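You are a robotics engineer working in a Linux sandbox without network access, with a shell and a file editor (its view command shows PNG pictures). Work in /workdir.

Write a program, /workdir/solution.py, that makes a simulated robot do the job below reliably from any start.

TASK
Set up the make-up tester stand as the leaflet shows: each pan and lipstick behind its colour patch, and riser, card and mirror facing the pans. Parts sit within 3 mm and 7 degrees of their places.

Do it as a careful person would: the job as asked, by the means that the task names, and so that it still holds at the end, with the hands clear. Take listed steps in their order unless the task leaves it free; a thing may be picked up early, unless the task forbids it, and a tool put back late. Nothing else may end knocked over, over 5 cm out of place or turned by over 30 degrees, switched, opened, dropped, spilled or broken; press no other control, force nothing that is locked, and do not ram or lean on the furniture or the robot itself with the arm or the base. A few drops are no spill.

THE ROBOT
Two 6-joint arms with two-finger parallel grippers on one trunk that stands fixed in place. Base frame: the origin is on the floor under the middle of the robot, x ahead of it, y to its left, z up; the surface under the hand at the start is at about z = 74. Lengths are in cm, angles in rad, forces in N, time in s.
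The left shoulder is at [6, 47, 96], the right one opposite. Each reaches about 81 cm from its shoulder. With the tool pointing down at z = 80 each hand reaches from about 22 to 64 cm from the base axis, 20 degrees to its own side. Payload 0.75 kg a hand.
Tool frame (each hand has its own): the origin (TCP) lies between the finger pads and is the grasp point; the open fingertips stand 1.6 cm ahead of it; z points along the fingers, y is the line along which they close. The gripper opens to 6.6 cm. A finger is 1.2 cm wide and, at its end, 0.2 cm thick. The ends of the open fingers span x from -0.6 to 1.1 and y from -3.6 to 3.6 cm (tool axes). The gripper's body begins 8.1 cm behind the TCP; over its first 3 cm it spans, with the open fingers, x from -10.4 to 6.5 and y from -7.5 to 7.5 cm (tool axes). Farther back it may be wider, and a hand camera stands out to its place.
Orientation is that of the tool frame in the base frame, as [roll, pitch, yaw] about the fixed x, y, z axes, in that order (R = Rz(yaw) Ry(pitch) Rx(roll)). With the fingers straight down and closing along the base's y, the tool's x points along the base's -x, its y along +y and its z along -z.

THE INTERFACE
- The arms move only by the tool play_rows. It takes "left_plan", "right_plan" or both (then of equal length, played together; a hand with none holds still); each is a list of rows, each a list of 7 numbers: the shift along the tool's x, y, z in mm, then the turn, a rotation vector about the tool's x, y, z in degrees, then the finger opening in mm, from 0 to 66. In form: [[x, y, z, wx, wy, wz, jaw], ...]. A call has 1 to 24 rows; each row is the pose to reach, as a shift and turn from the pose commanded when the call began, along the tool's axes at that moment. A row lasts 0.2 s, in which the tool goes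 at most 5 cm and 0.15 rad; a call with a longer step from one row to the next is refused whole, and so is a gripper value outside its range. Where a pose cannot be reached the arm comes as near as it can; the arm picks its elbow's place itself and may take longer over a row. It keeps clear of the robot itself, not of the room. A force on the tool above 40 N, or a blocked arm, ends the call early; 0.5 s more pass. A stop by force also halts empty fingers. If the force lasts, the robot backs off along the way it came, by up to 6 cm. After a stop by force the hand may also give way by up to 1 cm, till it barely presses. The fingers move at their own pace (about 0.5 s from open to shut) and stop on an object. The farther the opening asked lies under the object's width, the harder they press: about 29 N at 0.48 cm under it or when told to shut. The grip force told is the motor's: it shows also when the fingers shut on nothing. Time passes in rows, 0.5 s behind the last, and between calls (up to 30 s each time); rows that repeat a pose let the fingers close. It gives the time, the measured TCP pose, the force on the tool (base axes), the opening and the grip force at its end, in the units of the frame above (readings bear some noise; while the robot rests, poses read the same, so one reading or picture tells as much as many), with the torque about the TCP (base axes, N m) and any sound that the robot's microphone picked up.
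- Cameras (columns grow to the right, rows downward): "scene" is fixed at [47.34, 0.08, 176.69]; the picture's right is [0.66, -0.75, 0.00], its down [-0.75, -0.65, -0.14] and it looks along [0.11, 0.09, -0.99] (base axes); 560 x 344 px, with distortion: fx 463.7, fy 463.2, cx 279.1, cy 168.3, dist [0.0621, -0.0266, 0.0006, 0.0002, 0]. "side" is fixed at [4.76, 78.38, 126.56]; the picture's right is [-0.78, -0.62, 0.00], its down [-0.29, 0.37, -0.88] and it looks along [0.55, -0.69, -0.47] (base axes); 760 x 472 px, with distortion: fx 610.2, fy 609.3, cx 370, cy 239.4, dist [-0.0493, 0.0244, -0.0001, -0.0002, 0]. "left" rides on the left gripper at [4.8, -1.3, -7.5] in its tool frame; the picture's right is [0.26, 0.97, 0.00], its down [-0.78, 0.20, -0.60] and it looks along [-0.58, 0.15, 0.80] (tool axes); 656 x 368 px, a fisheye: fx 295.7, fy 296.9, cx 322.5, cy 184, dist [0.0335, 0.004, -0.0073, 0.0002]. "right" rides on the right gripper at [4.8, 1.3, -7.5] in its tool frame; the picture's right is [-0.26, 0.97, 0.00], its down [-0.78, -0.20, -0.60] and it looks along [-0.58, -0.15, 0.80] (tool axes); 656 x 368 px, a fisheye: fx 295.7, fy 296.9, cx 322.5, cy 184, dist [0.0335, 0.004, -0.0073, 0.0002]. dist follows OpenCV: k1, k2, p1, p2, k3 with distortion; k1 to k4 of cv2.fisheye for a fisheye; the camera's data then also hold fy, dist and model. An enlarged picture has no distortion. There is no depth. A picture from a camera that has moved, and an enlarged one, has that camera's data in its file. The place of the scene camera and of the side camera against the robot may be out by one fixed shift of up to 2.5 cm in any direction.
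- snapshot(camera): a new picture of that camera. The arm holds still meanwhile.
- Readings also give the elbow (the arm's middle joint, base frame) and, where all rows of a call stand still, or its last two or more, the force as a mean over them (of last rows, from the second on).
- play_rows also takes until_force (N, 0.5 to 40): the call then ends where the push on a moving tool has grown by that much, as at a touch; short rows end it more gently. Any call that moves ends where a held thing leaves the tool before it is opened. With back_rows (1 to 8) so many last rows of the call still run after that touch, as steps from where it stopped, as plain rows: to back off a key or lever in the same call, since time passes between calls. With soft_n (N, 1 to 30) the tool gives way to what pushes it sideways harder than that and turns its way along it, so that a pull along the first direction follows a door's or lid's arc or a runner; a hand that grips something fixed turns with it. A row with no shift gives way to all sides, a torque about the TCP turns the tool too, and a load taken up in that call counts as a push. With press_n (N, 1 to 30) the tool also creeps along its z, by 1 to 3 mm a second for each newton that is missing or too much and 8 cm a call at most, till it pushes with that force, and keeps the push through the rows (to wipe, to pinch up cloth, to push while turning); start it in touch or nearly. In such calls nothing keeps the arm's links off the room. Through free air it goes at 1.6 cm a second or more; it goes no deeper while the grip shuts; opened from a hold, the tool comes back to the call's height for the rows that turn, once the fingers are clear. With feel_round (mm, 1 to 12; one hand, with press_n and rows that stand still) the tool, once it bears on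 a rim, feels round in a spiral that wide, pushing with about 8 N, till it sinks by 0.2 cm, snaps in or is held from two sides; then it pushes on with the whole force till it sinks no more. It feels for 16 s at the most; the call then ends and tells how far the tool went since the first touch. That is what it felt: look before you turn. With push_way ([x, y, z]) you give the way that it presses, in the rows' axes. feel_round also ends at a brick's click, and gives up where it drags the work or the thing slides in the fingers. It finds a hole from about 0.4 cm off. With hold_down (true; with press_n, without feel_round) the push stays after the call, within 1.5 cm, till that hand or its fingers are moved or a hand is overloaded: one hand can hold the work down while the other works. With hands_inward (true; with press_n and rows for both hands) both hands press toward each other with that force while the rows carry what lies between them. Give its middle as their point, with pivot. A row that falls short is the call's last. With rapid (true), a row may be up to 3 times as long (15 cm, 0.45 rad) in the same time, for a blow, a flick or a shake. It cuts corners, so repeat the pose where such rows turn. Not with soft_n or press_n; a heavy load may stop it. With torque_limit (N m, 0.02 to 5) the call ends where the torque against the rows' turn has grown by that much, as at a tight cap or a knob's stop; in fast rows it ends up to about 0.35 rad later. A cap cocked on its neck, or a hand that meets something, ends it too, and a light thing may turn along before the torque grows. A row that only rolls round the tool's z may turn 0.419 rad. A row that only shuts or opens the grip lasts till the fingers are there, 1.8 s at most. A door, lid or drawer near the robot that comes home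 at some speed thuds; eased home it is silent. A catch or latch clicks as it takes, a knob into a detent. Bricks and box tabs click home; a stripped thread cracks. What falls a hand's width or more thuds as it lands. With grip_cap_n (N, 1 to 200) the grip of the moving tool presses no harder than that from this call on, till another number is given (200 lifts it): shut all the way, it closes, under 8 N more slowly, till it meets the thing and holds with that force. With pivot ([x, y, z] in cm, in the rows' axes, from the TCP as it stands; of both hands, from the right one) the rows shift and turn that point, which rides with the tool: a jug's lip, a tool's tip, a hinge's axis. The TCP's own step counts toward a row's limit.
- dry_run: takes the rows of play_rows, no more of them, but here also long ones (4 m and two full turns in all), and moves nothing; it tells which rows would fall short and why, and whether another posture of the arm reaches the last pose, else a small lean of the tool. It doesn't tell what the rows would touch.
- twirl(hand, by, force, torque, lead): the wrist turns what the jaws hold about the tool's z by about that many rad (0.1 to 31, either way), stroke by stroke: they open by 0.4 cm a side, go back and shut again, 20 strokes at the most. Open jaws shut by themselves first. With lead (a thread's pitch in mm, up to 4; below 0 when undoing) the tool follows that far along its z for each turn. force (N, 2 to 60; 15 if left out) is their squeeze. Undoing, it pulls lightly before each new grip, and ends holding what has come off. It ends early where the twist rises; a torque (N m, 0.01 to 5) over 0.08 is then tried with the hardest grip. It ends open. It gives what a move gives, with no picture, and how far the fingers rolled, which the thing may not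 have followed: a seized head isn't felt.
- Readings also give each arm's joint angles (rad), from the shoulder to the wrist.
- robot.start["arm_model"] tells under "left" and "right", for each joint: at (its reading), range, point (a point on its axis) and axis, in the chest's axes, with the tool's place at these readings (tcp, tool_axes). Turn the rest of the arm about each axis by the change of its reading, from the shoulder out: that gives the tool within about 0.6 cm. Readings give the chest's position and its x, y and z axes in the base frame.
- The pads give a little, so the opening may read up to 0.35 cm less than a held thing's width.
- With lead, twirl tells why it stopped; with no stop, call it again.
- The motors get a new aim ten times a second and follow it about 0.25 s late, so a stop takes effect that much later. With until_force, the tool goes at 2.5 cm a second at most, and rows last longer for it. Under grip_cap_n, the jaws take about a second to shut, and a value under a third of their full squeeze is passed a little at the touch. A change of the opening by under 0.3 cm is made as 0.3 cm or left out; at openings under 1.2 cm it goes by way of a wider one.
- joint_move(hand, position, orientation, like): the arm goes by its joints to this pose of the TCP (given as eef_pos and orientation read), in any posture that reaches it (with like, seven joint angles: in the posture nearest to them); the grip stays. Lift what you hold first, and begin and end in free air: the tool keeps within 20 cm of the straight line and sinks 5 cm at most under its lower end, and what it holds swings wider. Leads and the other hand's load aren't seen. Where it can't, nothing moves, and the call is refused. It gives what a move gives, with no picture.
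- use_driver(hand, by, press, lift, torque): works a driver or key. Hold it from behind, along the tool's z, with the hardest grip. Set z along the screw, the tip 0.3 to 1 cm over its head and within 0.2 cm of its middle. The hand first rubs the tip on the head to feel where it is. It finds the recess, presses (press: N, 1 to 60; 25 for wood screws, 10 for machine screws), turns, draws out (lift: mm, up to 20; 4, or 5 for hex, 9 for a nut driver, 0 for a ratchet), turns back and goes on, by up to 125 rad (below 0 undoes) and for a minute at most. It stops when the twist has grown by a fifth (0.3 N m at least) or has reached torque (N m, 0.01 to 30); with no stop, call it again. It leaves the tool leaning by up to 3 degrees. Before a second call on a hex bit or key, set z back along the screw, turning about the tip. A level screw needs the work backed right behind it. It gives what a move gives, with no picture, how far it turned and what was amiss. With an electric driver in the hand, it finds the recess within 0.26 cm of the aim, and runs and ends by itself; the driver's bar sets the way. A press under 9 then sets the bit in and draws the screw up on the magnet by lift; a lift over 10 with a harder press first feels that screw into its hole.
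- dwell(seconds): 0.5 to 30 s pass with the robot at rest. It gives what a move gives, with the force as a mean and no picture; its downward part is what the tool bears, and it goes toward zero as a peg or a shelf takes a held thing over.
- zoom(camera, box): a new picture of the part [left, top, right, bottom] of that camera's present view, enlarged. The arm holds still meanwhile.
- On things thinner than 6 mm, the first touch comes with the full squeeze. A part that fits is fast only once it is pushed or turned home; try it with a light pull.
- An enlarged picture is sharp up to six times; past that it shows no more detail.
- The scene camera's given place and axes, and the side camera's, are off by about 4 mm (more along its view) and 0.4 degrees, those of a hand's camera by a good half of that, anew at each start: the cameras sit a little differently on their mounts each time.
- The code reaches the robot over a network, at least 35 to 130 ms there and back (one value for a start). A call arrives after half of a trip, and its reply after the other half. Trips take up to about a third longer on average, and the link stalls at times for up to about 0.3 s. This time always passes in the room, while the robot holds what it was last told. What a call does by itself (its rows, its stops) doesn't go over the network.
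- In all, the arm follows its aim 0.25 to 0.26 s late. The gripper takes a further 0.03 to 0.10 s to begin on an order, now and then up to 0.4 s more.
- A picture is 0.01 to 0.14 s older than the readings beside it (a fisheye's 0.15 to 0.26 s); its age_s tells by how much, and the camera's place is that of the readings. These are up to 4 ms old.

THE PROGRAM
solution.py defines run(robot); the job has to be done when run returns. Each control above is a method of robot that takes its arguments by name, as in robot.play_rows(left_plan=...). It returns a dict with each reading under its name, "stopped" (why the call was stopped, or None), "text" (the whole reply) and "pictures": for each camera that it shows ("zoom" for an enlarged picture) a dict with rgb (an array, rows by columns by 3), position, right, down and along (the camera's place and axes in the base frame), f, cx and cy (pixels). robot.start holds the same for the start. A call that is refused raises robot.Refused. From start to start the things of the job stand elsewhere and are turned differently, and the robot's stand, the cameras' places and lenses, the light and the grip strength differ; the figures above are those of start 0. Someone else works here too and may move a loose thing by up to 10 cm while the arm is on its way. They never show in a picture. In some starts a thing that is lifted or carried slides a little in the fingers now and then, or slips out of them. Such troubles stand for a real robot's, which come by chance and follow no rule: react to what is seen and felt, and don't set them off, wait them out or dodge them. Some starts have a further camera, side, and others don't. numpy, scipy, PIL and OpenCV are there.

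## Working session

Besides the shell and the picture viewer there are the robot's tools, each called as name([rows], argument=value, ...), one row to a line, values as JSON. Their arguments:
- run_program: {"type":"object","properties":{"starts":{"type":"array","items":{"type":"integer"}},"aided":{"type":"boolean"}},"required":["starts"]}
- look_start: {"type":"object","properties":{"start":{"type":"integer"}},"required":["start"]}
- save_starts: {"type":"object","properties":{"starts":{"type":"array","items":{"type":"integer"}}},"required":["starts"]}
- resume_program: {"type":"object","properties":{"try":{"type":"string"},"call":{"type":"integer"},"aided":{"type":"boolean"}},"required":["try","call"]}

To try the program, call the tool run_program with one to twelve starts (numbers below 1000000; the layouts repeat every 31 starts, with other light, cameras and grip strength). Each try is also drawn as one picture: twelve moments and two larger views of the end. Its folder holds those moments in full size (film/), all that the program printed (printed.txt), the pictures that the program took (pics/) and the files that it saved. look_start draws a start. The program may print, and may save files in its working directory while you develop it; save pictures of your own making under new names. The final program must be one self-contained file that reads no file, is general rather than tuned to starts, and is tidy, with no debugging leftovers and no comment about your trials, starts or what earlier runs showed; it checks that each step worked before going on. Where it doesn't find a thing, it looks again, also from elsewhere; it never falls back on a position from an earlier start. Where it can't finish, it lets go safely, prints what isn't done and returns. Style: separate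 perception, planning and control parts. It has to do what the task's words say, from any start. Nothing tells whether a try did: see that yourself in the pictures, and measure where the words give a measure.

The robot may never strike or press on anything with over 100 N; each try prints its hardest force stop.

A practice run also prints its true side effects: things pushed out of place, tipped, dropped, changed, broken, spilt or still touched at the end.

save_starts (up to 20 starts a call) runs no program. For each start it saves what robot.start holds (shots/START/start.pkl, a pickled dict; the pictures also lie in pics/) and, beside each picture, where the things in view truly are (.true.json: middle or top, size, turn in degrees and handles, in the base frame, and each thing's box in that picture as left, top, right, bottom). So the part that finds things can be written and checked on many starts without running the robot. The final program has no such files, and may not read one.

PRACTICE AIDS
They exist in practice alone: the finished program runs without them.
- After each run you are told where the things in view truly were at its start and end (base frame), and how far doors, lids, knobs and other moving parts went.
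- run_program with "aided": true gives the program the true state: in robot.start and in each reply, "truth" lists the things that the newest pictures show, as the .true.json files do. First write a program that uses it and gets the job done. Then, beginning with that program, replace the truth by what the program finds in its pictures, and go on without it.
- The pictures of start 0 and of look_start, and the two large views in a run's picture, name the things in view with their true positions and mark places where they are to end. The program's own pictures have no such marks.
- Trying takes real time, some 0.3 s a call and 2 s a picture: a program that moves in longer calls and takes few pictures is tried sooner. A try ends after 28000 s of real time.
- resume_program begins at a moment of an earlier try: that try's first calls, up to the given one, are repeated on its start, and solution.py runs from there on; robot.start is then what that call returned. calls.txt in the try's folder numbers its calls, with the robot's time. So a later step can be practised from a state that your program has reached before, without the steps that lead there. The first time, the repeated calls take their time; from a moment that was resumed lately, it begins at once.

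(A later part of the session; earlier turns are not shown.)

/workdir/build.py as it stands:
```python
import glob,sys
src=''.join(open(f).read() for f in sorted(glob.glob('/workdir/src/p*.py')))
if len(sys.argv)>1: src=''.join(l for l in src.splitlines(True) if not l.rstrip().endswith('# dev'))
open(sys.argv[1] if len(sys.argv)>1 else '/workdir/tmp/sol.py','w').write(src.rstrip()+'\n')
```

```bash
cd /workdir && python3 build.py tmp/final_preview.py && wc tmp/final_preview.py && sed -n 1,400p tmp/final_preview.py
```

```text
  2448  14640 122495 tmp/final_preview.py
"""Sets up the make-up tester stand in the order of its leaflet."""
import contextlib
import copy
import functools
import itertools
import math
from dataclasses import dataclass, field, replace

import cv2
import numpy as np
from scipy.spatial import ConvexHull
from scipy.spatial.transform import Rotation

TABLE_Z = 74.0

# Colour of a top face under white balance, then the range of shading that it shows.
COLOURS = {
    'table': ((0.38, 0.57, 0.58), 0.25, 1.3),
    'glass': ((0.38, 0.57, 0.58), 0.2, 1.3),
    'white': ((1.00, 1.00, 1.00), 0.5, 1.7),
    'shade': ((0.55, 0.58, 0.58), 0.4, 1.35),
    'black': ((0.20, 0.21, 0.21), 0.1, 1.4),
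    'brass': ((0.90, 0.77, 0.34), 0.2, 1.5),
    'wood': ((0.85, 0.65, 0.42), 0.25, 1.2),
    'blue': ((0.26, 0.43, 0.77), 0.14, 1.3),
    'brown': ((0.50, 0.34, 0.24), 0.14, 1.3),
    'gold': ((0.92, 0.75, 0.29), 0.14, 1.3),
    'green': ((0.30, 0.63, 0.36), 0.14, 1.3),
    'grey': ((0.49, 0.51, 0.53), 0.14, 1.3),
    'orange': ((0.96, 0.50, 0.21), 0.14, 1.3),
    'pink': ((0.96, 0.62, 0.73), 0.14, 1.3),
    'purple': ((0.52, 0.33, 0.70), 0.14, 1.3),
    'red': ((0.80, 0.19, 0.21), 0.14, 1.3),
    'rose': ((0.92, 0.46, 0.63), 0.14, 1.3),
    'card': ((0.95, 0.72, 0.81), 0.35, 1.2),
    'blush': ((0.88, 0.54, 0.67), 0.35, 1.2),
    'cream': ((0.92, 0.83, 0.80), 0.35, 1.2),
    'petrol': ((0.20, 0.50, 0.52), 0.25, 1.2),
    'hair': ((0.42, 0.32, 0.25), 0.14, 1.3),
}
COLOUR_INDEX = {name: index for index, name in enumerate(COLOURS)}


# ---------------------------------------------------------------------------
# Geometry: poses are 4 x 4 matrices, lengths are in cm
# ---------------------------------------------------------------------------

def rigid(rotation=None, shift=(0, 0, 0)):
    pose = np.eye(4)
    if rotation is not None:
        pose[:3, :3] = rotation
    pose[:3, 3] = shift
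    return pose


def rotation_of(vector):
    return cv2.Rodrigues(np.asarray(vector, float))[0]


def vector_of(rotation):
    return Rotation.from_matrix(rotation[:3, :3]).as_rotvec()


def shifted(x=0.0, y=0.0, z=0.0):
    return rigid(None, (x, y, z))


def turned(axis, degrees):
    return rigid(rotation_of(np.eye(3)['xyz'.index(axis)] * np.radians(degrees)))


def turned_about(point, axis, degrees):
    return shifted(*point) @ turned(axis, degrees) @ shifted(*np.negative(point))


def standing(x, y, yaw, z=TABLE_Z):
    return shifted(x, y, z) @ turned('z', yaw)


def inverse(pose):
    return rigid(pose[:3, :3].T, -pose[:3, :3].T @ pose[:3, 3])


def carry(pose, points):
    return np.asarray(points, float) @ pose[:3, :3].T + pose[:3, 3]


def twist(six):
    """The pose with the shift six[:3] and the rotation vector six[3:]."""
    return rigid(rotation_of(six[3:]), six[:3])


def six_of(pose):
    return np.r_[pose[:3, 3], vector_of(pose)]


def between(start, end, share):
    turn = rotation_of(share * vector_of(start[:3, :3].T @ end[:3, :3]))
    return rigid(start[:3, :3] @ turn, start[:3, 3] + share * (end[:3, 3] - start[:3, 3]))


def yaw_of(pose):
    return np.degrees(np.arctan2(pose[1, 0] - pose[0, 1], pose[0, 0] + pose[1, 1]))


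def levelled(pose, like):
    """The pose like, shifted and turned on the level to where pose is."""
    return shifted(*pose[:2, 3], like[2, 3]) @ turned('z', yaw_of(pose @ inverse(like))) @ rigid(like[:3, :3])


def lean_of(pose):
    return np.degrees(np.arccos(np.clip(pose[2, 2], -1, 1)))


def wrapped(degrees, period=360):
    return (degrees + period / 2) % period - period / 2


def length(vectors):
    return np.linalg.norm(vectors, axis=-1)


def unit(vectors):
    return vectors / np.maximum(length(vectors), 1e-9)[..., None]


class Solid:
    """A convex body of one colour."""

    def __init__(self, colour, points, outlined=True):
        self.colour, self.outlined = colour, outlined
        self.points = np.asarray(points, float)
        self.hull = ConvexHull(self.points)
        self.planes = np.unique(self.hull.equations.round(6) + 0.0, axis=0)

    def moved(self, pose):
        return Solid(self.colour, carry(pose, self.points), self.outlined)

    def edges(self):
        """Each edge as its two ends and the normals of its two faces."""
        normals = self.hull.equations[:, :3]
        for face, neighbours in enumerate(self.hull.neighbors):
            for corner, other in enumerate(neighbours):
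                if other > face and normals[face] @ normals[other] < 0.9999:
                    ends = self.points[np.delete(self.hull.simplices[face], corner)]
                    yield ends[0], ends[1], normals[face], normals[other]


def block(colour, width, depth, low, high, at=(0, 0), outlined=True):
    corners = [(at[0] + a * width / 2, at[1] + b * depth / 2, z)
               for a in (-1, 1) for b in (-1, 1) for z in (low, high)]
    return Solid(colour, corners, outlined)


def circle(radius, sides=20):
    angles = np.arange(sides) * 2 * np.pi / sides
    return radius * np.column_stack([np.cos(angles), np.sin(angles)])


def lathed(colour, profile, at=(0, 0), outlined=True):
    """A round body about an upright axis; profile lists (radius, height)."""
    return Solid(colour, [(*(point + at), z) for radius, z in profile for point in circle(radius)], outlined)


def rectangle(width, depth):
    return np.array([(-1, -1), (1, -1), (1, 1), (-1, 1)]) * (width / 2, depth / 2)


class Mark:
    """A flat convex outline on a face: a print or a hole. It lies in the x-y plane of its pose."""

    def __init__(self, colour, ground, outline, pose):
        self.colour, self.ground = colour, ground
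        self.points = carry(pose, np.column_stack([outline, np.zeros(len(outline))]))
        self.outline, self.pose, self.normal = outline, pose, pose[:3, 2]

    def moved(self, pose):
        return Mark(self.colour, self.ground, self.outline, pose @ self.pose)


class Shape:
    """Solids and marks, with points sampled along all their edges."""

    def __init__(self, solids, marks=(), step=0.25):
        self.solids, self.marks = list(solids), list(marks)
        rows = []
        for solid in self.solids:
            if solid.outlined:
                rows += [(*edge, solid.colour, None) for edge in solid.edges()]
        for mark in self.marks:
            for start, end in zip(mark.points, np.roll(mark.points, -1, axis=0)):
                outward = unit(np.cross(end - start, mark.normal))
                rows.append((start, end, mark.normal, outward, mark.colour, mark.ground))
        samples = []
        for start, end, first, second, colour, ground in rows:
            count = max(1, round(length(end - start) / step))
            for share in (np.arange(count) + 0.5) / count:
                samples.append([*(start + share * (end - start)), *unit(end - start), *first, *second,
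                                COLOUR_INDEX[colour], COLOUR_INDEX.get(ground, -1)])
        samples = np.array(samples).reshape(-1, 14)
        self.edge_points, self.edge_ways, self.first, self.second = np.split(samples[:, :12], 4, axis=1)
        self.inner, self.outer = samples[:, 12:].T.astype(int)
        self.points = np.vstack([solid.points for solid in self.solids])
        low, high = self.points.min(0), self.points.max(0)
        self.middle, self.radius = (low + high) / 2, length(high - low) / 2
        self.planes = np.vstack([solid.planes for solid in self.solids])
        self.first_planes = np.cumsum([0, *(len(solid.planes) for solid in self.solids[:-1])])
        self.areas = np.array([solid.hull.area * (solid.outlined + 1e-6) for solid in self.solids])
        self.fillers = self.scattered(120)

    def scattered(self, count):
        """Points strewn through the solids."""
        random = np.random.default_rng(0)
        solids = [self.solids[index] for index in random.choice(len(self.solids), count, p=self.areas / self.areas.sum())]
        weights = [random.dirichlet(np.full(len(solid.points), 2 / len(solid.points))) for solid in solids]
        return np.array([(0.85 * weight + 0.15 / len(weight)) @ solid.points for weight, solid in zip(weights, solids)])

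    def probes(self):
        """The corners and middles of the solids, and points about half a centimetre apart along all edges."""
        points = np.vstack([self.points, *(solid.points.mean(0) for solid in self.solids),
                            *(np.linspace(start, end, int(length(end - start) / 0.5) + 2)
                              for solid in self.solids for start, end, _, _ in solid.edges())])
        return points[np.unique(np.round(points / 0.3), axis=0, return_index=True)[1]]

    def first_hit(self, origin, rays):
        """How far along each ray (of unit length) the shape is met, and the colour there."""
        depth, colour = np.full(len(rays), np.inf), np.full(len(rays), -1)
        along = rays @ (self.middle - origin)
        near = np.flatnonzero(length(self.middle - origin) ** 2 - along ** 2 < self.radius ** 2)
        for solid in self.solids if len(near) else ():
            slope = rays[near] @ solid.planes[:, :3].T
            slope[np.abs(slope) < 1e-12] = 1e-12
            reach = -(solid.planes[:, :3] @ origin + solid.planes[:, 3]) / slope
            entry = np.where(slope < 0, reach, 0).max(1)
            hit = (entry > 0) & (entry < np.where(slope > 0, reach, np.inf).min(1)) & (entry < depth[near])
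            depth[near[hit]], colour[near[hit]] = entry[hit], COLOUR_INDEX[solid.colour]
        for mark in self.marks if len(near) else ():
            height = (origin - mark.points[0]) @ mark.normal
            if height > 0:
                reach = height / np.maximum(-rays[near] @ mark.normal, 1e-9)
                inward = np.cross(mark.normal, np.roll(mark.points, -1, axis=0) - mark.points)
                inside = (origin + reach[:, None] * rays[near]) @ inward.T > (mark.points * inward).sum(1)
                colour[near[inside.all(1) & (np.abs(reach - depth[near]) < 0.05)]] = COLOUR_INDEX[mark.colour]
        return depth, colour

    def distance(self, points):
        """A lower bound of the least distance of the points from the shape; below 0 if one is inside."""
        heights = self.planes[:, :3] @ points.T + self.planes[:, 3:]
        return np.maximum.reduceat(heights, self.first_planes).min()


def gap_between(shape, pose, other, other_pose, within=3.0):
    """About the gap between two bodies, as far as it is less than within."""
    relative = inverse(other_pose) @ pose
    middle = carry(relative, shape.middle[None])
    if length(middle[0] - other.middle) > shape.radius + other.radius + within \
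            or other.distance(middle) > shape.radius + within:
        return within
    gap = min(within, other.distance(carry(relative, shape.probes)))
    if gap < other.radius:
        gap = min(gap, shape.distance(carry(inverse(relative), other.probes)))
    return gap


# ---------------------------------------------------------------------------
# The kit. A part's x runs to the right and its y to the back, as seen from its front.
# ---------------------------------------------------------------------------

PLATE_TOP = 1.6
COLUMNS = (-9.5, -5.5, -1.5, 2.5)
PAN_ROWS = ((-1.1, ('pink', 'purple', 'blue', 'green')), (-5.6, ('grey', 'gold', 'orange', 'brown')))
LIPSTICK_ROW = ('red', 'rose', 'orange', 'purple')
RISER_AT, SLOT_AT, SOCKET_AT = (-3.5, 3.5), (-3.5, 7.0), (8.6, 3.6)
BIG_TUBE_AT, SMALL_TUBE_AT = (6.8, -4.8), (10.3, -2.2)


def white_block(width, depth, low, high, at=(0, 0)):
    """Only the top of a white block stands out; its sides fade into their shadow."""
    return block('white', width, depth, high - 0.02, high, at), block('shade', width, depth, low, high - 0.02, at, False)


def base_shape():
    solids = [*white_block(24, 16.4, 0, PLATE_TOP), *white_block(13, 1.5, PLATE_TOP, 3.0, SLOT_AT),
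              block('brass', 2.35, 2.35, PLATE_TOP, 3.57, SOCKET_AT),
              lathed('brass', [(0.94, PLATE_TOP), (0.94, 4.2)], BIG_TUBE_AT),
              lathed('brass', [(0.74, PLATE_TOP), (0.74, 4.2)], SMALL_TUBE_AT)]
    solids += [lathed('brass', [(0.35, PLATE_TOP), (0.35, 2.2), (0.2, 2.4)], (RISER_AT[0] + side, RISER_AT[1]))
               for side in (-6, 6)]
    marks = [Mark(colour, 'white', rectangle(2.4, 0.55), shifted(x, y - 1.9, PLATE_TOP + 0.005))
             for y, colours in PAN_ROWS for x, colour in zip(COLUMNS, colours)]
    return Shape(solids, marks)


def pan_shape(colour):
    return Shape([block(colour, 2.67, 2.67, 0, 1.45)], step=0.12)


def lipstick_shape(colour):
    return Shape([block(colour, 1.86, 1.86, 0, 4.14), lathed('brass', [(0.735, 4.14), (0.735, 5.55)]),
                  lathed(colour, [(0.61, 5.55), (0.61, 6.3), (0.43, 7.0), (0.15, 7.3)])], step=0.15)


def riser_shape():
    marks = [Mark(colour, 'black', rectangle(2.03, 1.15), shifted(x - RISER_AT[0], -1.705, 1.75) @ turned('x', 90))
             for x, colour in zip(COLUMNS, LIPSTICK_ROW)]
    return Shape([block('black', 16, 3.4, 0, 2.78)], marks)


def card_shape():
    corners = rectangle(12, 13) + (0, 6.5)
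    prints = [('card', corners)]
    for colour, radius, middle in (('blush', 4.85, (-3.65, 1.65)), ('cream', 4.05, (4.05, 1.35))):
        blob = np.clip(circle(radius, 40) + middle, corners[0], corners[2])
        prints.append((colour, blob[ConvexHull(blob).vertices]))
    return Shape([block('white', 12, 0.3, 0, 13.4)],
                 [Mark(colour, 'white', outline, shifted(0, -0.155, 0.4) @ turned('x', 90)) for colour, outline in prints])


def mirror_shape():
    disc = [(x, side * 0.325, 9.9 + z) for side in (-1, 1) for x, z in circle(2.88, 32)]
    glass = Mark('glass', 'brass', circle(2.6, 32), shifted(0, -0.33, 9.9) @ turned('x', 90))
    return Shape([block('brass', 0.8, 0.8, 0, 7.05), Solid('brass', disc)], [glass], step=0.15)


def big_brush_shape():
    return Shape([lathed('pink', [(0.6, 0), (0.6, 7.8)]), lathed('brass', [(0.64, 7.8), (0.64, 9.8)]),
                  lathed('hair', [(0.64, 9.8), (1.14, 10.6), (1.27, 11.5), (1.0, 12.4), (0.3, 12.9)])], step=0.15)


def slim_brush_shape():
    return Shape([lathed('petrol', [(0.38, 0), (0.38, 8.8)]), lathed('brass', [(0.43, 8.8), (0.43, 10.8)]),
                  lathed('hair', [(0.43, 10.8), (0.47, 11.6), (0.15, 12.5)])], step=0.15)


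def holder_shape():
    return Shape([block('wood', 15.6, 3.96, 0, 3.0)])


def foot_shape():
    return Shape([block('wood', 10, 4, 0, 0.6), block('wood', 10, 1.6, 0.6, 2.4)])


def leaflet_shape():
    return Shape([block('white', 42, 0.3, low, high, (0, 0.15), high < 20).moved(turned('x', -15))
                  for low, high in ((0.1, 3), (3, 12), (12, 31.2))], step=0.5)


TABLE = (Shape([block('table', 200, 200, -3, 0, outlined=False)]), shifted(50, 0, TABLE_Z))
WALL = Shape([block('white', 120, 2, 0, 60, (0, 14.5), False)])
TRUNK = (Shape([block('black', 34, 130, 0, 11, outlined=False)]), shifted(2, 0, TABLE_Z))
FOREARM = Shape([block('black', 5.5, 5.5, -26, 2.5, outlined=False)])
SPOT = Shape([lathed('table', [(3.2, 0.5), (3.2, 4)], outlined=False)])
FINGERTIP, WIDEST = np.array([0.38, 0.0, 1.7]), 6.6


@functools.lru_cache(maxsize=2)
def palm_shape(side):
    """The gripper without its fingers, in the tool's axes; side is the sign of the camera's y."""
    return Shape([block('black', 5.4, 15, -11, -8.1, (0.15, 0), False),
                  block('black', 2.8, 2.8, -9.7, -6.9, (5.3, 1.4 * side), False),
                  block('black', 5.6, 6, -14, -8.1, (-7.8, 0), False),
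                  block('black', 10, 6, -14, -10, (-2, 0), False), block('black', 6, 6, -22, -11, outlined=False)])


@functools.lru_cache(maxsize=64)
def finger_shape(opening):
    """Both fingers in the tool's axes; only their wedges are outlined."""
    solids = []
    for side in (-1, 1):
        wedge = [(x, y, 1.7) for x in (-0.12, 0.88) for y in (0.027, 0.196)]
        wedge += [(x, y, -3.5) for x in (-1.22, 1.98) for y in (0.497, 2.27)]
        root = [(x, y, z) for x, z in ((-1.3, -3.4), (2.1, -3.4), (-2.2, -4.2), (2.95, -4.2), (-2.2, -8.1), (2.4, -8.1),
                                       (2.95, -5.4)) for y in (0.49, 2.55)]
        solids += [Solid('black', [(x, side * (opening / 2 + y), z) for x, y, z in corners], corners is wedge)
                   for corners in (wedge, root)]
    return Shape(solids, step=0.15)


SMALL = 5.0  # the radius of the largest thing that may be mistaken for a piece of another
LONG = 7.5  # beyond this radius, a thing still fits its sides when it has slid along them
UPRIGHT = np.eye(4)


def clash(*bodies):
    return gap_between(*bodies) < -0.4


class Thing:
    """Something in the room. It lies at offset from its parent: another thing, an arm, or None for the world.

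    credit counts the views that bore it out there since it was found, less those that did not.
    One that is perched has dropped onto other things, and may lie askew. Its sisters differ from it only in colour.
    """
    done = strayed = dropped = perched = False
    stand, seats, fallen, sisters = None, (), (), ()

    def __init__(self, name, shape, period=360, parent=None, offset=None):
        self.name, self.shape, self.period = name, shape, period
        self.parent, self.offset = parent, offset
```

```bash
cd /workdir && sed -n 400,830p tmp/final_preview.py
```

```text
        self.parent, self.offset = parent, offset
        self.doubt, self.play, self.yaws = 0.1, 2, np.arange(0, period, 15 if shape.radius < SMALL else 7.5)
        self.credit, self.sought, self.front_evidence, self.lost_at = 0, False, 0.0, None

    @property
    def pose(self):
        if self.parent is None:
            return self.offset
        return None if self.parent.pose is None else self.parent.pose @ self.offset

    def put(self, pose, parent=None):
        self.parent, self.offset = parent, pose if parent is None else inverse(parent.pose) @ pose
        self.perched &= parent is None

    def lose(self):
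        self.dropped |= self.parent is not None
        self.strayed |= self.credit > 0 or self.dropped
        self.lost_at, self.parent, self.offset, self.sought = self.place, None, None, False

    @property
    def place(self):
        """Where it is, or was last known to be."""
        return self.root.lost_at if self.pose is None else self.pose[:3, 3]

    @property
    def expected(self):
        """The pose from which a fit starts."""
        return self.pose

    @property
    def root(self):
        """The thing that stands on the table and bears this one."""
        return self.parent.root if isinstance(self.parent, Thing) else self

    @property
    def spread(self):
        """How far it may lie on its parent from where it is known, in its own axes. In a hole it may lean by play."""
        turn = math.degrees(self.doubt / max(self.shape.radius, 3))
        if self.perched:
            return askew_spread(self.shape, self.doubt, turn + 1)
        if self.parent is None:
            return level_spread(self.pose, self.doubt, turn)
        return spread(self.doubt, self.doubt, 0.07, self.play, 1.5, max(turn, 1.5) * (self.period > 45))

    @property
    def rests(self):
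        """Each attitude in which it may be on the table, with the yaws to try; one that was lost may have fallen."""
        attitudes = self.fallen if self.stand else [UPRIGHT, *self.fallen * self.strayed]
        return [(attitude, self.yaws if attitude is UPRIGHT else np.arange(0, 360, 8)) for attitude in attitudes]

    @property
    def turns(self):
        """The turns after which it looks the same."""
        return [turned('z', yaw) for yaw in range(0, 360, self.period)]


@dataclass(eq=False)
class Seat:
    """A place for a part: a pose in the axes of host, or of the world if that is None, sunk in by depth.

    slant tells by how many degrees the part is meant to lean there, within the play of its hole.
    """
    host: Thing
    offset: np.ndarray
    depth: float = 0.0
    slant: float = 0.0

    @property
    def pose(self):
        return self.offset if self.host is None else self.host.pose @ self.offset

    def turned(self, turn):
        return Seat(self.host, self.offset @ turn, self.depth)

    def slanted(self, degrees):
        return Seat(self.host, self.offset @ turned('x', degrees), self.depth, abs(degrees))

    def raised(self, height):
        """The part's pose when drawn up by height: along its own axis out of a hole, straight up off a top."""
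        return self.pose @ shifted(z=height) if self.depth else shifted(z=height) @ self.pose


@dataclass(eq=False)
class Grasp:
    """A pose of the tool in a part's axes, and the part's width there.

    A part beyond an upright grasp is approached with a lean (degrees about its x) and tipped toward the robot.
    With a grasp that has a righting, the part cannot be stood up: it is let go in that attitude and tips onto its foot.
    """
    pose: np.ndarray
    width: float
    cost: float
    lean: float = 0.0
    righting: np.ndarray = None

    @property
    def opening(self):
        """How wide the fingers are on their way in."""
        return min(self.width + 2 + 4.4 * abs(math.sin(math.radians(self.lean))), WIDEST)

    def fits(self, opening):
        """Whether shut fingers that read this opening have the part between them; their pads give a little."""
        return max(0.9 * self.width - 0.27, 0.08) < opening < 1.1 * self.width + 0.06

    def entry(self):
        """The tool's pose in the axes of the part before that is tipped."""
        return turned_about(carry(self.pose, FINGERTIP), 'x', self.lean) @ self.pose

    def tipping(self):
        return turned_about((0, -2 * np.sign(self.lean), -0.6), 'x', 0.62 * self.lean)


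def grasp_at(tip, heading, tilt, width, cost):
    """The fingertips at tip, closing across heading and pointing along it by tilt from straight down."""
    pose = shifted(*tip) @ turned('z', heading) @ turned('y', 180 - tilt) @ shifted(*-FINGERTIP)
    return Grasp(pose, width, cost)


def low_grasps(height, width, tilts, best_tilt, headings=(0,), cost=0.0):
    """Grasps on a part's upright axis with the fingers' lowest corner at height."""
    return [grasp_at((0, 0, height + 0.5 * abs(math.sin(math.radians(tilt)))), heading, tilt, width,
                     cost + abs(tilt - best_tilt) / 40 + 0.5 * (tilt < 0)) for heading in headings for tilt in tilts]


def riser_grasps():
    """By its front and back, high up and toward an end where it is cramped; if it has toppled, by its top and bottom."""
    cramped = [replace(grasp, pose=shifted(x=x) @ grasp.pose, cost=grasp.cost + 3 + abs(x) / 4)
               for x in (-4, 0, 4) for grasp in low_grasps(1.8, 3.4, range(-30, 31, 10), 0, (0, 180))]
    toppled = [replace(grasp, pose=inverse(shifted(y=-1.39 * side) @ lying(1.7, 90 * side)) @ grasp.pose,
                       righting=turned_about((0, 1.7 * side, 0), 'x', -36 * side))
               for side in (-1, 1) for grasp in low_grasps(1.8, 2.78, range(-30, 31, 10), 0, (0, 180))]
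    return low_grasps(1.0, 3.4, range(-45, 46, 5), 10, (0, 180)) + cramped + toppled


def lipstick_grasps():
    """By the flats of its case or, where there is no room for that, from any side by its round collar."""
    return low_grasps(2.3, 1.86, (*range(-40, 61, 5), 70, 80, 90), 25) + low_grasps(4.7, 1.47, range(0, 71, 10), 25, range(0, 90, 15), 4)


def card_grasps():
    upright = [grasp_at((x, 0, z), heading, tilt, 0.3, abs(x) / 12 + (11.5 - z) / 10 + abs(tilt) / 120)
               for x in (-4.5, -2.5, 0, 2.5, 4.5) for z in (11.5, 9.0) for heading in (0, 180) for tilt in range(-90, 91, 15)]
    return upright + [Grasp(grasp.pose, grasp.width, grasp.cost + 0.5 + abs(lean) / 15, lean)
                      for grasp in upright if carry(grasp.pose, FINGERTIP)[2] > 11 and grasp.pose[2, 2] < -0.6
                      for lean in range(-42, 43, 7) if lean]


def shaft_grasps(width, heights, headings, tilts):
    """Across a thin shaft, with the fingertips past its axis or, where it lies on the table, just down to that."""
    return [grasp_at(carry(turned('z', heading), (past * np.sign(tilt), 0, z)), heading, tilt, width,
                     abs(tilt - 43) / 60 + abs(z - 5) / 5 + (past == 0))
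            for z in heights for heading in headings for tilt in tilts for past in (0.35, 0)[:1 + (abs(tilt) >= 60)]]


def mirror_grasps():
    on_stem = shaft_grasps(0.8, (4, 5, 6), (0, 90, 180, 270), (-75, -60, -45, *range(35, 90, 7)))
    on_disc = [grasp_at(carry(turned('z', heading) @ turned('y', -tilt), (0, 0, 0.8)) + (0, 0, 9.9), heading, tilt,
                        0.65, 0.5 + abs(tilt) / 120) for heading in (0, 180) for tilt in range(-90, 91, 15)]
    return on_stem + on_disc


def brush_grasps(width):
    return shaft_grasps(width, (4, 5, 6, 7.3), (0,), (-60, -45, *range(30, 80, 6)))


def lying(height, lean=90):
    """The attitude of a part that has fallen on its back."""
    return shifted(z=height) @ turned('x', -lean)


class Part(Thing):
    """A thing that belongs at the seat home. One that cannot stand alone waits at the seat stand.

    fallen lists the attitudes in which it may end up on the table when it is dropped.
    """

    def __init__(self, name, shape, period, grasps, home, stand=None, fallen=()):
        super().__init__(name, shape, period, *((stand.host, stand.offset) if stand else ()))
        self.grasps, self.home, self.stand, self.fallen = grasps, home, stand, fallen
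        self.seats = [seat for seat in (home, stand) if seat]
        self.slants, self.failed, self.jams, self.seated = (0,), set(), 0, None

    def lose(self):
        super().lose()
        self.seated = None

    @property
    def done(self):
        return self.seated is not None and self.parent is self.home.host

    @property
    def expected(self):
        return rigid(self.pose[:3, :3], self.seated.pose[:3, 3]) if self.done else self.pose

    @property
    def seat(self):
        """Where it rests now."""
        depth = max([seat.depth for seat in self.seats if seat.host is self.parent], default=0)
        return Seat(self.parent, self.offset, depth)


class Scene:
    """All things of the job, with the parts in the leaflet's order."""

    def __init__(self):
        base, leaflet = Thing('base', base_shape()), Thing('leaflet', leaflet_shape())
        holder, foot = Thing('holder', holder_shape()), Thing('foot', foot_shape())
        pans = [Part(f'{colour} pan', pan_shape(colour), 90, low_grasps(0.62, 2.67, range(-25, 41, 5), 15),
                     Seat(base, shifted(x, y, PLATE_TOP - 0.5), 0.5))
                for y, colours in PAN_ROWS for x, colour in reversed(list(zip(COLUMNS, colours)))]
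        riser = Part('riser', riser_shape(), 360, riser_grasps(), Seat(base, shifted(*RISER_AT, PLATE_TOP), 0.8),
                     fallen=[lying(1.7), lying(1.7, -90)])
        card = Part('card', card_shape(), 360, card_grasps(), Seat(base, shifted(*SLOT_AT, 1.75), 1.25),
                    Seat(foot, shifted(0, 0, 0.6), 1.8))
        lipsticks = [Part(f'{colour} lipstick', lipstick_shape(colour), 90, lipstick_grasps(),
                          Seat(riser, shifted(x - RISER_AT[0], 0, 1.38), 1.4), fallen=[lying(0.93)])
                     for x, colour in reversed(list(zip(COLUMNS, LIPSTICK_ROW)))]
        mirror = Part('mirror', mirror_shape(), 360, mirror_grasps(), Seat(base, shifted(*SOCKET_AT, 1.8), 1.77),
                      Seat(holder, shifted(4.7, 0, 0.4), 2.6), [lying(0.4), UPRIGHT])
        brushes = [Part('big brush', big_brush_shape(), 18, brush_grasps(1.2), Seat(base, shifted(*BIG_TUBE_AT, PLATE_TOP), 2.6),
                        Seat(holder, shifted(-5.5, 0, 0.4), 2.6), [lying(0.6, 86.7), UPRIGHT]),
                   Part('slim brush', slim_brush_shape(), 18, brush_grasps(0.76), Seat(base, shifted(*SMALL_TUBE_AT, PLATE_TOP), 2.6),
                        Seat(holder, shifted(-1.0, 0, 0.4), 2.6), [lying(0.38), UPRIGHT])]
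        for family in (pans, lipsticks):
            for part in family:
                part.sisters = [other for other in family if other is not part]
        base.doubt, leaflet.yaws, card.play, card.slants = 0, np.arange(-105, -74, 5), 4, range(-9, 10, 3)
        self.base, self.leaflet, self.riser, self.card, self.trodden = base, leaflet, riser, card, {}
        self.parts = [*pans, riser, card, *lipsticks, mirror, *brushes]
        self.things = [base, leaflet, holder, foot, *self.parts]

    @property
    def missing(self):
        return [thing for thing in self.things if thing.parent is None and thing.pose is None]

    def settle(self, thing, pose, perched=False):
        """Notes that a thing stands on the table at pose: there is table under it, and no small thing in its way."""
        for other in self.standing([thing]):
            if other.parent is None and other.shape.radius < SMALL and clash(thing.shape, pose, other.shape, other.pose):
                other.lose()
        thing.put(pose)
        thing.perched = perched
        thing.doubt, thing.credit = 0.6 * (thing is not self.base), math.inf if thing in (self.base, self.leaflet) else 0
        for one in (thing, *self.load(thing)):
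            one.front_evidence = 0.0
        self.trodden[thing] = carry(pose, thing.shape.solids[0].points)[:, :2]

    def load(self, thing):
        """All things that sit in this one."""
        return [one for child in self.things if child.parent is thing for one in (child, *self.load(child))]

    def assembly(self, thing):
        """The shape of a thing together with all that sits in it."""
        solids, marks = list(thing.shape.solids), list(thing.shape.marks)
        for child in self.things:
            if child.parent is thing:
                inner = self.assembly(child)
                solids += [solid.moved(child.offset) for solid in inner.solids]
                marks += [mark.moved(child.offset) for mark in inner.marks]
        return thing.shape if len(solids) == len(thing.shape.solids) else Shape(solids, marks)

    def standing(self, without=()):
        """The things whose place is known and that no hand holds."""
        return [thing for thing in self.things if thing not in without and thing.pose is not None and thing.root.parent is None]

    def bodies(self, without=()):
        return [(thing.shape, thing.pose) for thing in self.standing(without)]


# ---------------------------------------------------------------------------
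# Perception: pictures, and fitting known shapes to their edges
# ---------------------------------------------------------------------------

NEAR, FAR, FARTHEST = (14, 8, 4, 3), (24, 14, 8, 4, 3), (40, 24, 14, 8, 4, 3)  # how many pixels off an edge is sought, round by round
PALETTE = np.array([rgb for rgb, _, _ in COLOURS.values()], np.float32)
SHADES = np.array([shades for _, *shades in COLOURS.values()], np.float32)
GLOSSY = np.isin(list(COLOURS), [colour for _, row in PAN_ROWS for colour in row] + list(LIPSTICK_ROW))
CREASELESS = np.isin(list(COLOURS), ['black', 'brass'])
PALE = np.isin(list(COLOURS), ['white', 'shade'])
FAINT = np.isin(list(COLOURS), ['card', 'blush', 'cream'])  # told from their neighbours by little but a tint
VIVIDNESS = np.ptp(PALETTE, axis=1) / PALETTE.max(1)
BRASS, TARNISH = COLOUR_INDEX['brass'], 0.68  # brass loses red where it mirrors the table
PALE_WORTH = 0.3  # the edges of pale things are faint and easily taken for one another


def colour_misfit(pixels, colour, glint=0.0):
    """How unlike each pixel is to any shade of the colour with this index, whitened by glint; about 1 at the limit."""
    rgb, shades = (1 - glint) * PALETTE[colour] + glint, np.maximum(SHADES[colour], 0.5 * bool(glint))
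    if np.any(colour == BRASS):
        red = np.clip(pixels[..., 0] / (pixels[..., 1] + 1e-3) * rgb[..., 1], TARNISH * rgb[..., 0], rgb[..., 0])
        rgb = np.where((np.asarray(colour)[..., None] == BRASS) & (True, False, False), red[..., None], rgb)
    shade = np.clip((pixels * rgb).sum(-1) / (rgb * rgb).sum(-1), shades[..., 0], shades[..., 1])
    return length(pixels - shade[..., None] * rgb) / (0.025 + 0.07 * length(pixels))


def hue_step(first, second):
    return second / (second.sum(-1, keepdims=True) + 1e-6) - first / (first.sum(-1, keepdims=True) + 1e-6)


def likeness(pixels, colour):
    return 1 / (1 + (colour_misfit(pixels, colour) / 1.3) ** 4)


def balance(rgb):
    """The gains that give the table its known colour or, if too little of it shows, make white things white.

    A warm or cold cast moves red and blue in opposite ways, so the table is told by their product.
    """
    pixels = cv2.blur(rgb.astype(np.float32), (5, 5))[::3, ::3].reshape(-1, 3)
    red, green, blue = pixels.T
    table = (green ** 2 > 1.25 * red * blue) & (green > 1.15 * red) & (green > 35) & (np.abs(green - blue) < 0.25 * green)
    if table.mean() < 0.04:
        return 1 / np.maximum(np.median(pixels[pixels.min(1) >= np.percentile(pixels.min(1), 70)], axis=0), 1)
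    lit = pixels[table & (green >= np.percentile(green[table], 30))]
    return PALETTE[COLOUR_INDEX['table']] / np.median(lit, axis=0)


def camera_pose(picture):
    axes = np.column_stack([picture['right'], picture['down'], picture['along']])
    return rigid(Rotation.from_matrix(axes).as_matrix(), picture['position'])


def box_around(picture, points):
    """The part of a camera's plain picture that holds the points, which are given in the camera's axes."""
    slant = np.arctan2(length(points[:, :2]), points[:, 2])
    radius = slant if picture.get('model') == 'fisheye' else np.tan(slant)
    pixels = unit(points[:, :2]) * radius[:, None] * picture['f'] + (picture['cx'], picture['cy'])
    size = np.array(picture['rgb'].shape[1::-1])
    return [*np.clip(pixels.min(0), 0, size - 40).astype(int).tolist(), *np.clip(pixels.max(0), 40, size).astype(int).tolist()]


class View:
    """An enlarged picture, free of distortion; pose leads from the camera's axes to the world's."""

    def __init__(self, picture):
        self.pose = camera_pose(picture)
        self.focal, self.centre = picture['f'], np.array([picture['cx'], picture['cy']])
        self.size = np.array(picture['rgb'].shape[1::-1])
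        self.image = cv2.GaussianBlur((picture['rgb'] * balance(picture['rgb'])).astype(np.float32), (0, 0), 1.0)
        self.maps, self.mapped = np.zeros((len(COLOURS), *(self.size[::-1] + 1) // 2 + 2), np.float32), set()

    def lens(self, points):
        """Pixels of points given in the camera's axes."""
        return points[..., :2] / np.maximum(points[..., 2:], 1e-3) * self.focal + self.centre

    def pixels(self, points):
        return self.lens(carry(inverse(self.pose), points))

    def shows(self, pixels, margin=3):
        return ((pixels >= margin) & (pixels < self.size - margin)).all(-1)

    def resolves(self, points, size):
        """Whether a thing of this radius at each of the points is near enough to be told from others."""
        return self.focal / length(points - self.pose[:3, 3]) > (5.4 if size < 10 else 2)

    def sample(self, pixels):
        """The colours at an array of pixels."""
        flat = pixels.reshape(-1, 2).astype(np.float32)
        padded = np.resize(flat, (len(flat) // 1024 + 1, 1024, 2)) if len(flat) else np.zeros((1, 1, 2), np.float32)
        values = cv2.remap(self.image, padded, None, cv2.INTER_LINEAR, borderMode=cv2.BORDER_REPLICATE)
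        return values.reshape(-1, 3)[:len(flat)].reshape(*pixels.shape[:-1], 3)

    def has(self, points, colour):
        """How well the picture has the colour with this index at each of the points, from 0 to 1."""
        for one in set(np.flatnonzero(np.bincount(np.ravel(colour) % len(COLOURS)))) - self.mapped:
            self.maps[one, 1:-1, 1:-1] = likeness(self.image[::2, ::2], one)
            self.mapped.add(one)
        cells = np.clip(self.pixels(points) / 2 + 1.5, 0, np.array(self.maps.shape[:0:-1]) - 1).astype(int)
        return self.maps[colour, cells[..., 1], cells[..., 0]]


def cast(origin, rays, bodies):
    """Depth and colour of what each ray meets among bodies, which lists (shape, pose)."""
    depth, colour = np.full(len(rays), np.inf), np.full(len(rays), -1)
    for shape, pose in bodies:
        hit, its_colour = shape.first_hit(carry(inverse(pose), origin), rays @ pose[:3, :3])
        nearer = hit < depth
        depth[nearer], colour[nearer] = hit[nearer], its_colour[nearer]
    return depth, colour


@dataclass
class Outline:
    """The points of a shape's edges that a view should show, in the shape's own axes."""
    points: np.ndarray
    outward: np.ndarray
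    ways: np.ndarray
    inner: np.ndarray
    outer: np.ndarray


def visible_outline(view, shape, pose, others):
    """The shape's silhouette, the borders of its marks, and the creases between its lit tops and its darker sides."""
    eye = carry(inverse(pose), view.pose[:3, 3])
    sight = unit(shape.edge_points - eye)
    first, second = (sight * shape.first).sum(1), (sight * shape.second).sum(1)
    printed, rise = shape.outer >= 0, (shape.first - shape.second) @ pose[2, :3]
    crease = ~printed & (np.maximum(first, second) < -0.2) & (np.abs(rise) > 0.8) & ~CREASELESS[shape.inner]
    away = np.where(crease[:, None], np.sign(rise)[:, None] * (shape.second - shape.first),
                    shape.second + ~printed[:, None] * shape.first)
    chosen = np.where(printed, first < -0.15, crease | (first * second < 0))
    chosen &= view.shows(view.pixels(carry(pose, shape.edge_points)))
    chosen &= np.abs((sight * shape.edge_ways).sum(1)) < 0.95
    points, ways, sight = shape.edge_points[chosen], shape.edge_ways[chosen], sight[chosen]
    outward = unit(np.cross(ways, sight))
    outward *= np.sign((outward * away[chosen]).sum(1))[:, None]
    reach = length(points - eye)
    rays = [unit(sight + side * outward * 1.5 / view.focal) @ pose[:3, :3].T for side in (0, 1, -1)]
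    depth, colour = cast(view.pose[:3, 3], np.vstack(rays), [(shape, pose), *others])
    depth, colour = depth.reshape(3, -1), colour.reshape(3, -1)
    inner, outer = np.where(colour[2] < 0, shape.inner[chosen], colour[2]), colour[1]
    keep = (depth[0] > reach - 0.06) & (depth[1:] > reach * (1 - 10 / view.focal) - 0.3).all(0)
    keep &= crease[chosen] | (inner != outer)
    return Outline(points[keep], outward[keep], ways[keep], inner[keep], outer[keep])


def find_edges(view, outline, pose, search):
    """Looks across the outline for the step from its inner to its outer colour.

    Gives the pixels found, the normals there and a weight from 0 to 1 for each.
    """
    start, ahead, beside = (view.pixels(carry(pose, outline.points + 0.01 * step))
                            for step in (0, outline.ways, outline.outward))
    way = unit(ahead - start)
    normal = way[:, ::-1] * (1, -1)
    normal *= np.sign((normal * (beside - start)).sum(1))[:, None]
    steps = np.arange(-search - 4, search + 5)
    line = start[:, None] + steps[:, None] * normal[:, None]
    profile = np.mean([view.sample(line + side * way[:, None]) for side in (-1.5, 0, 1.5)], axis=0)
```

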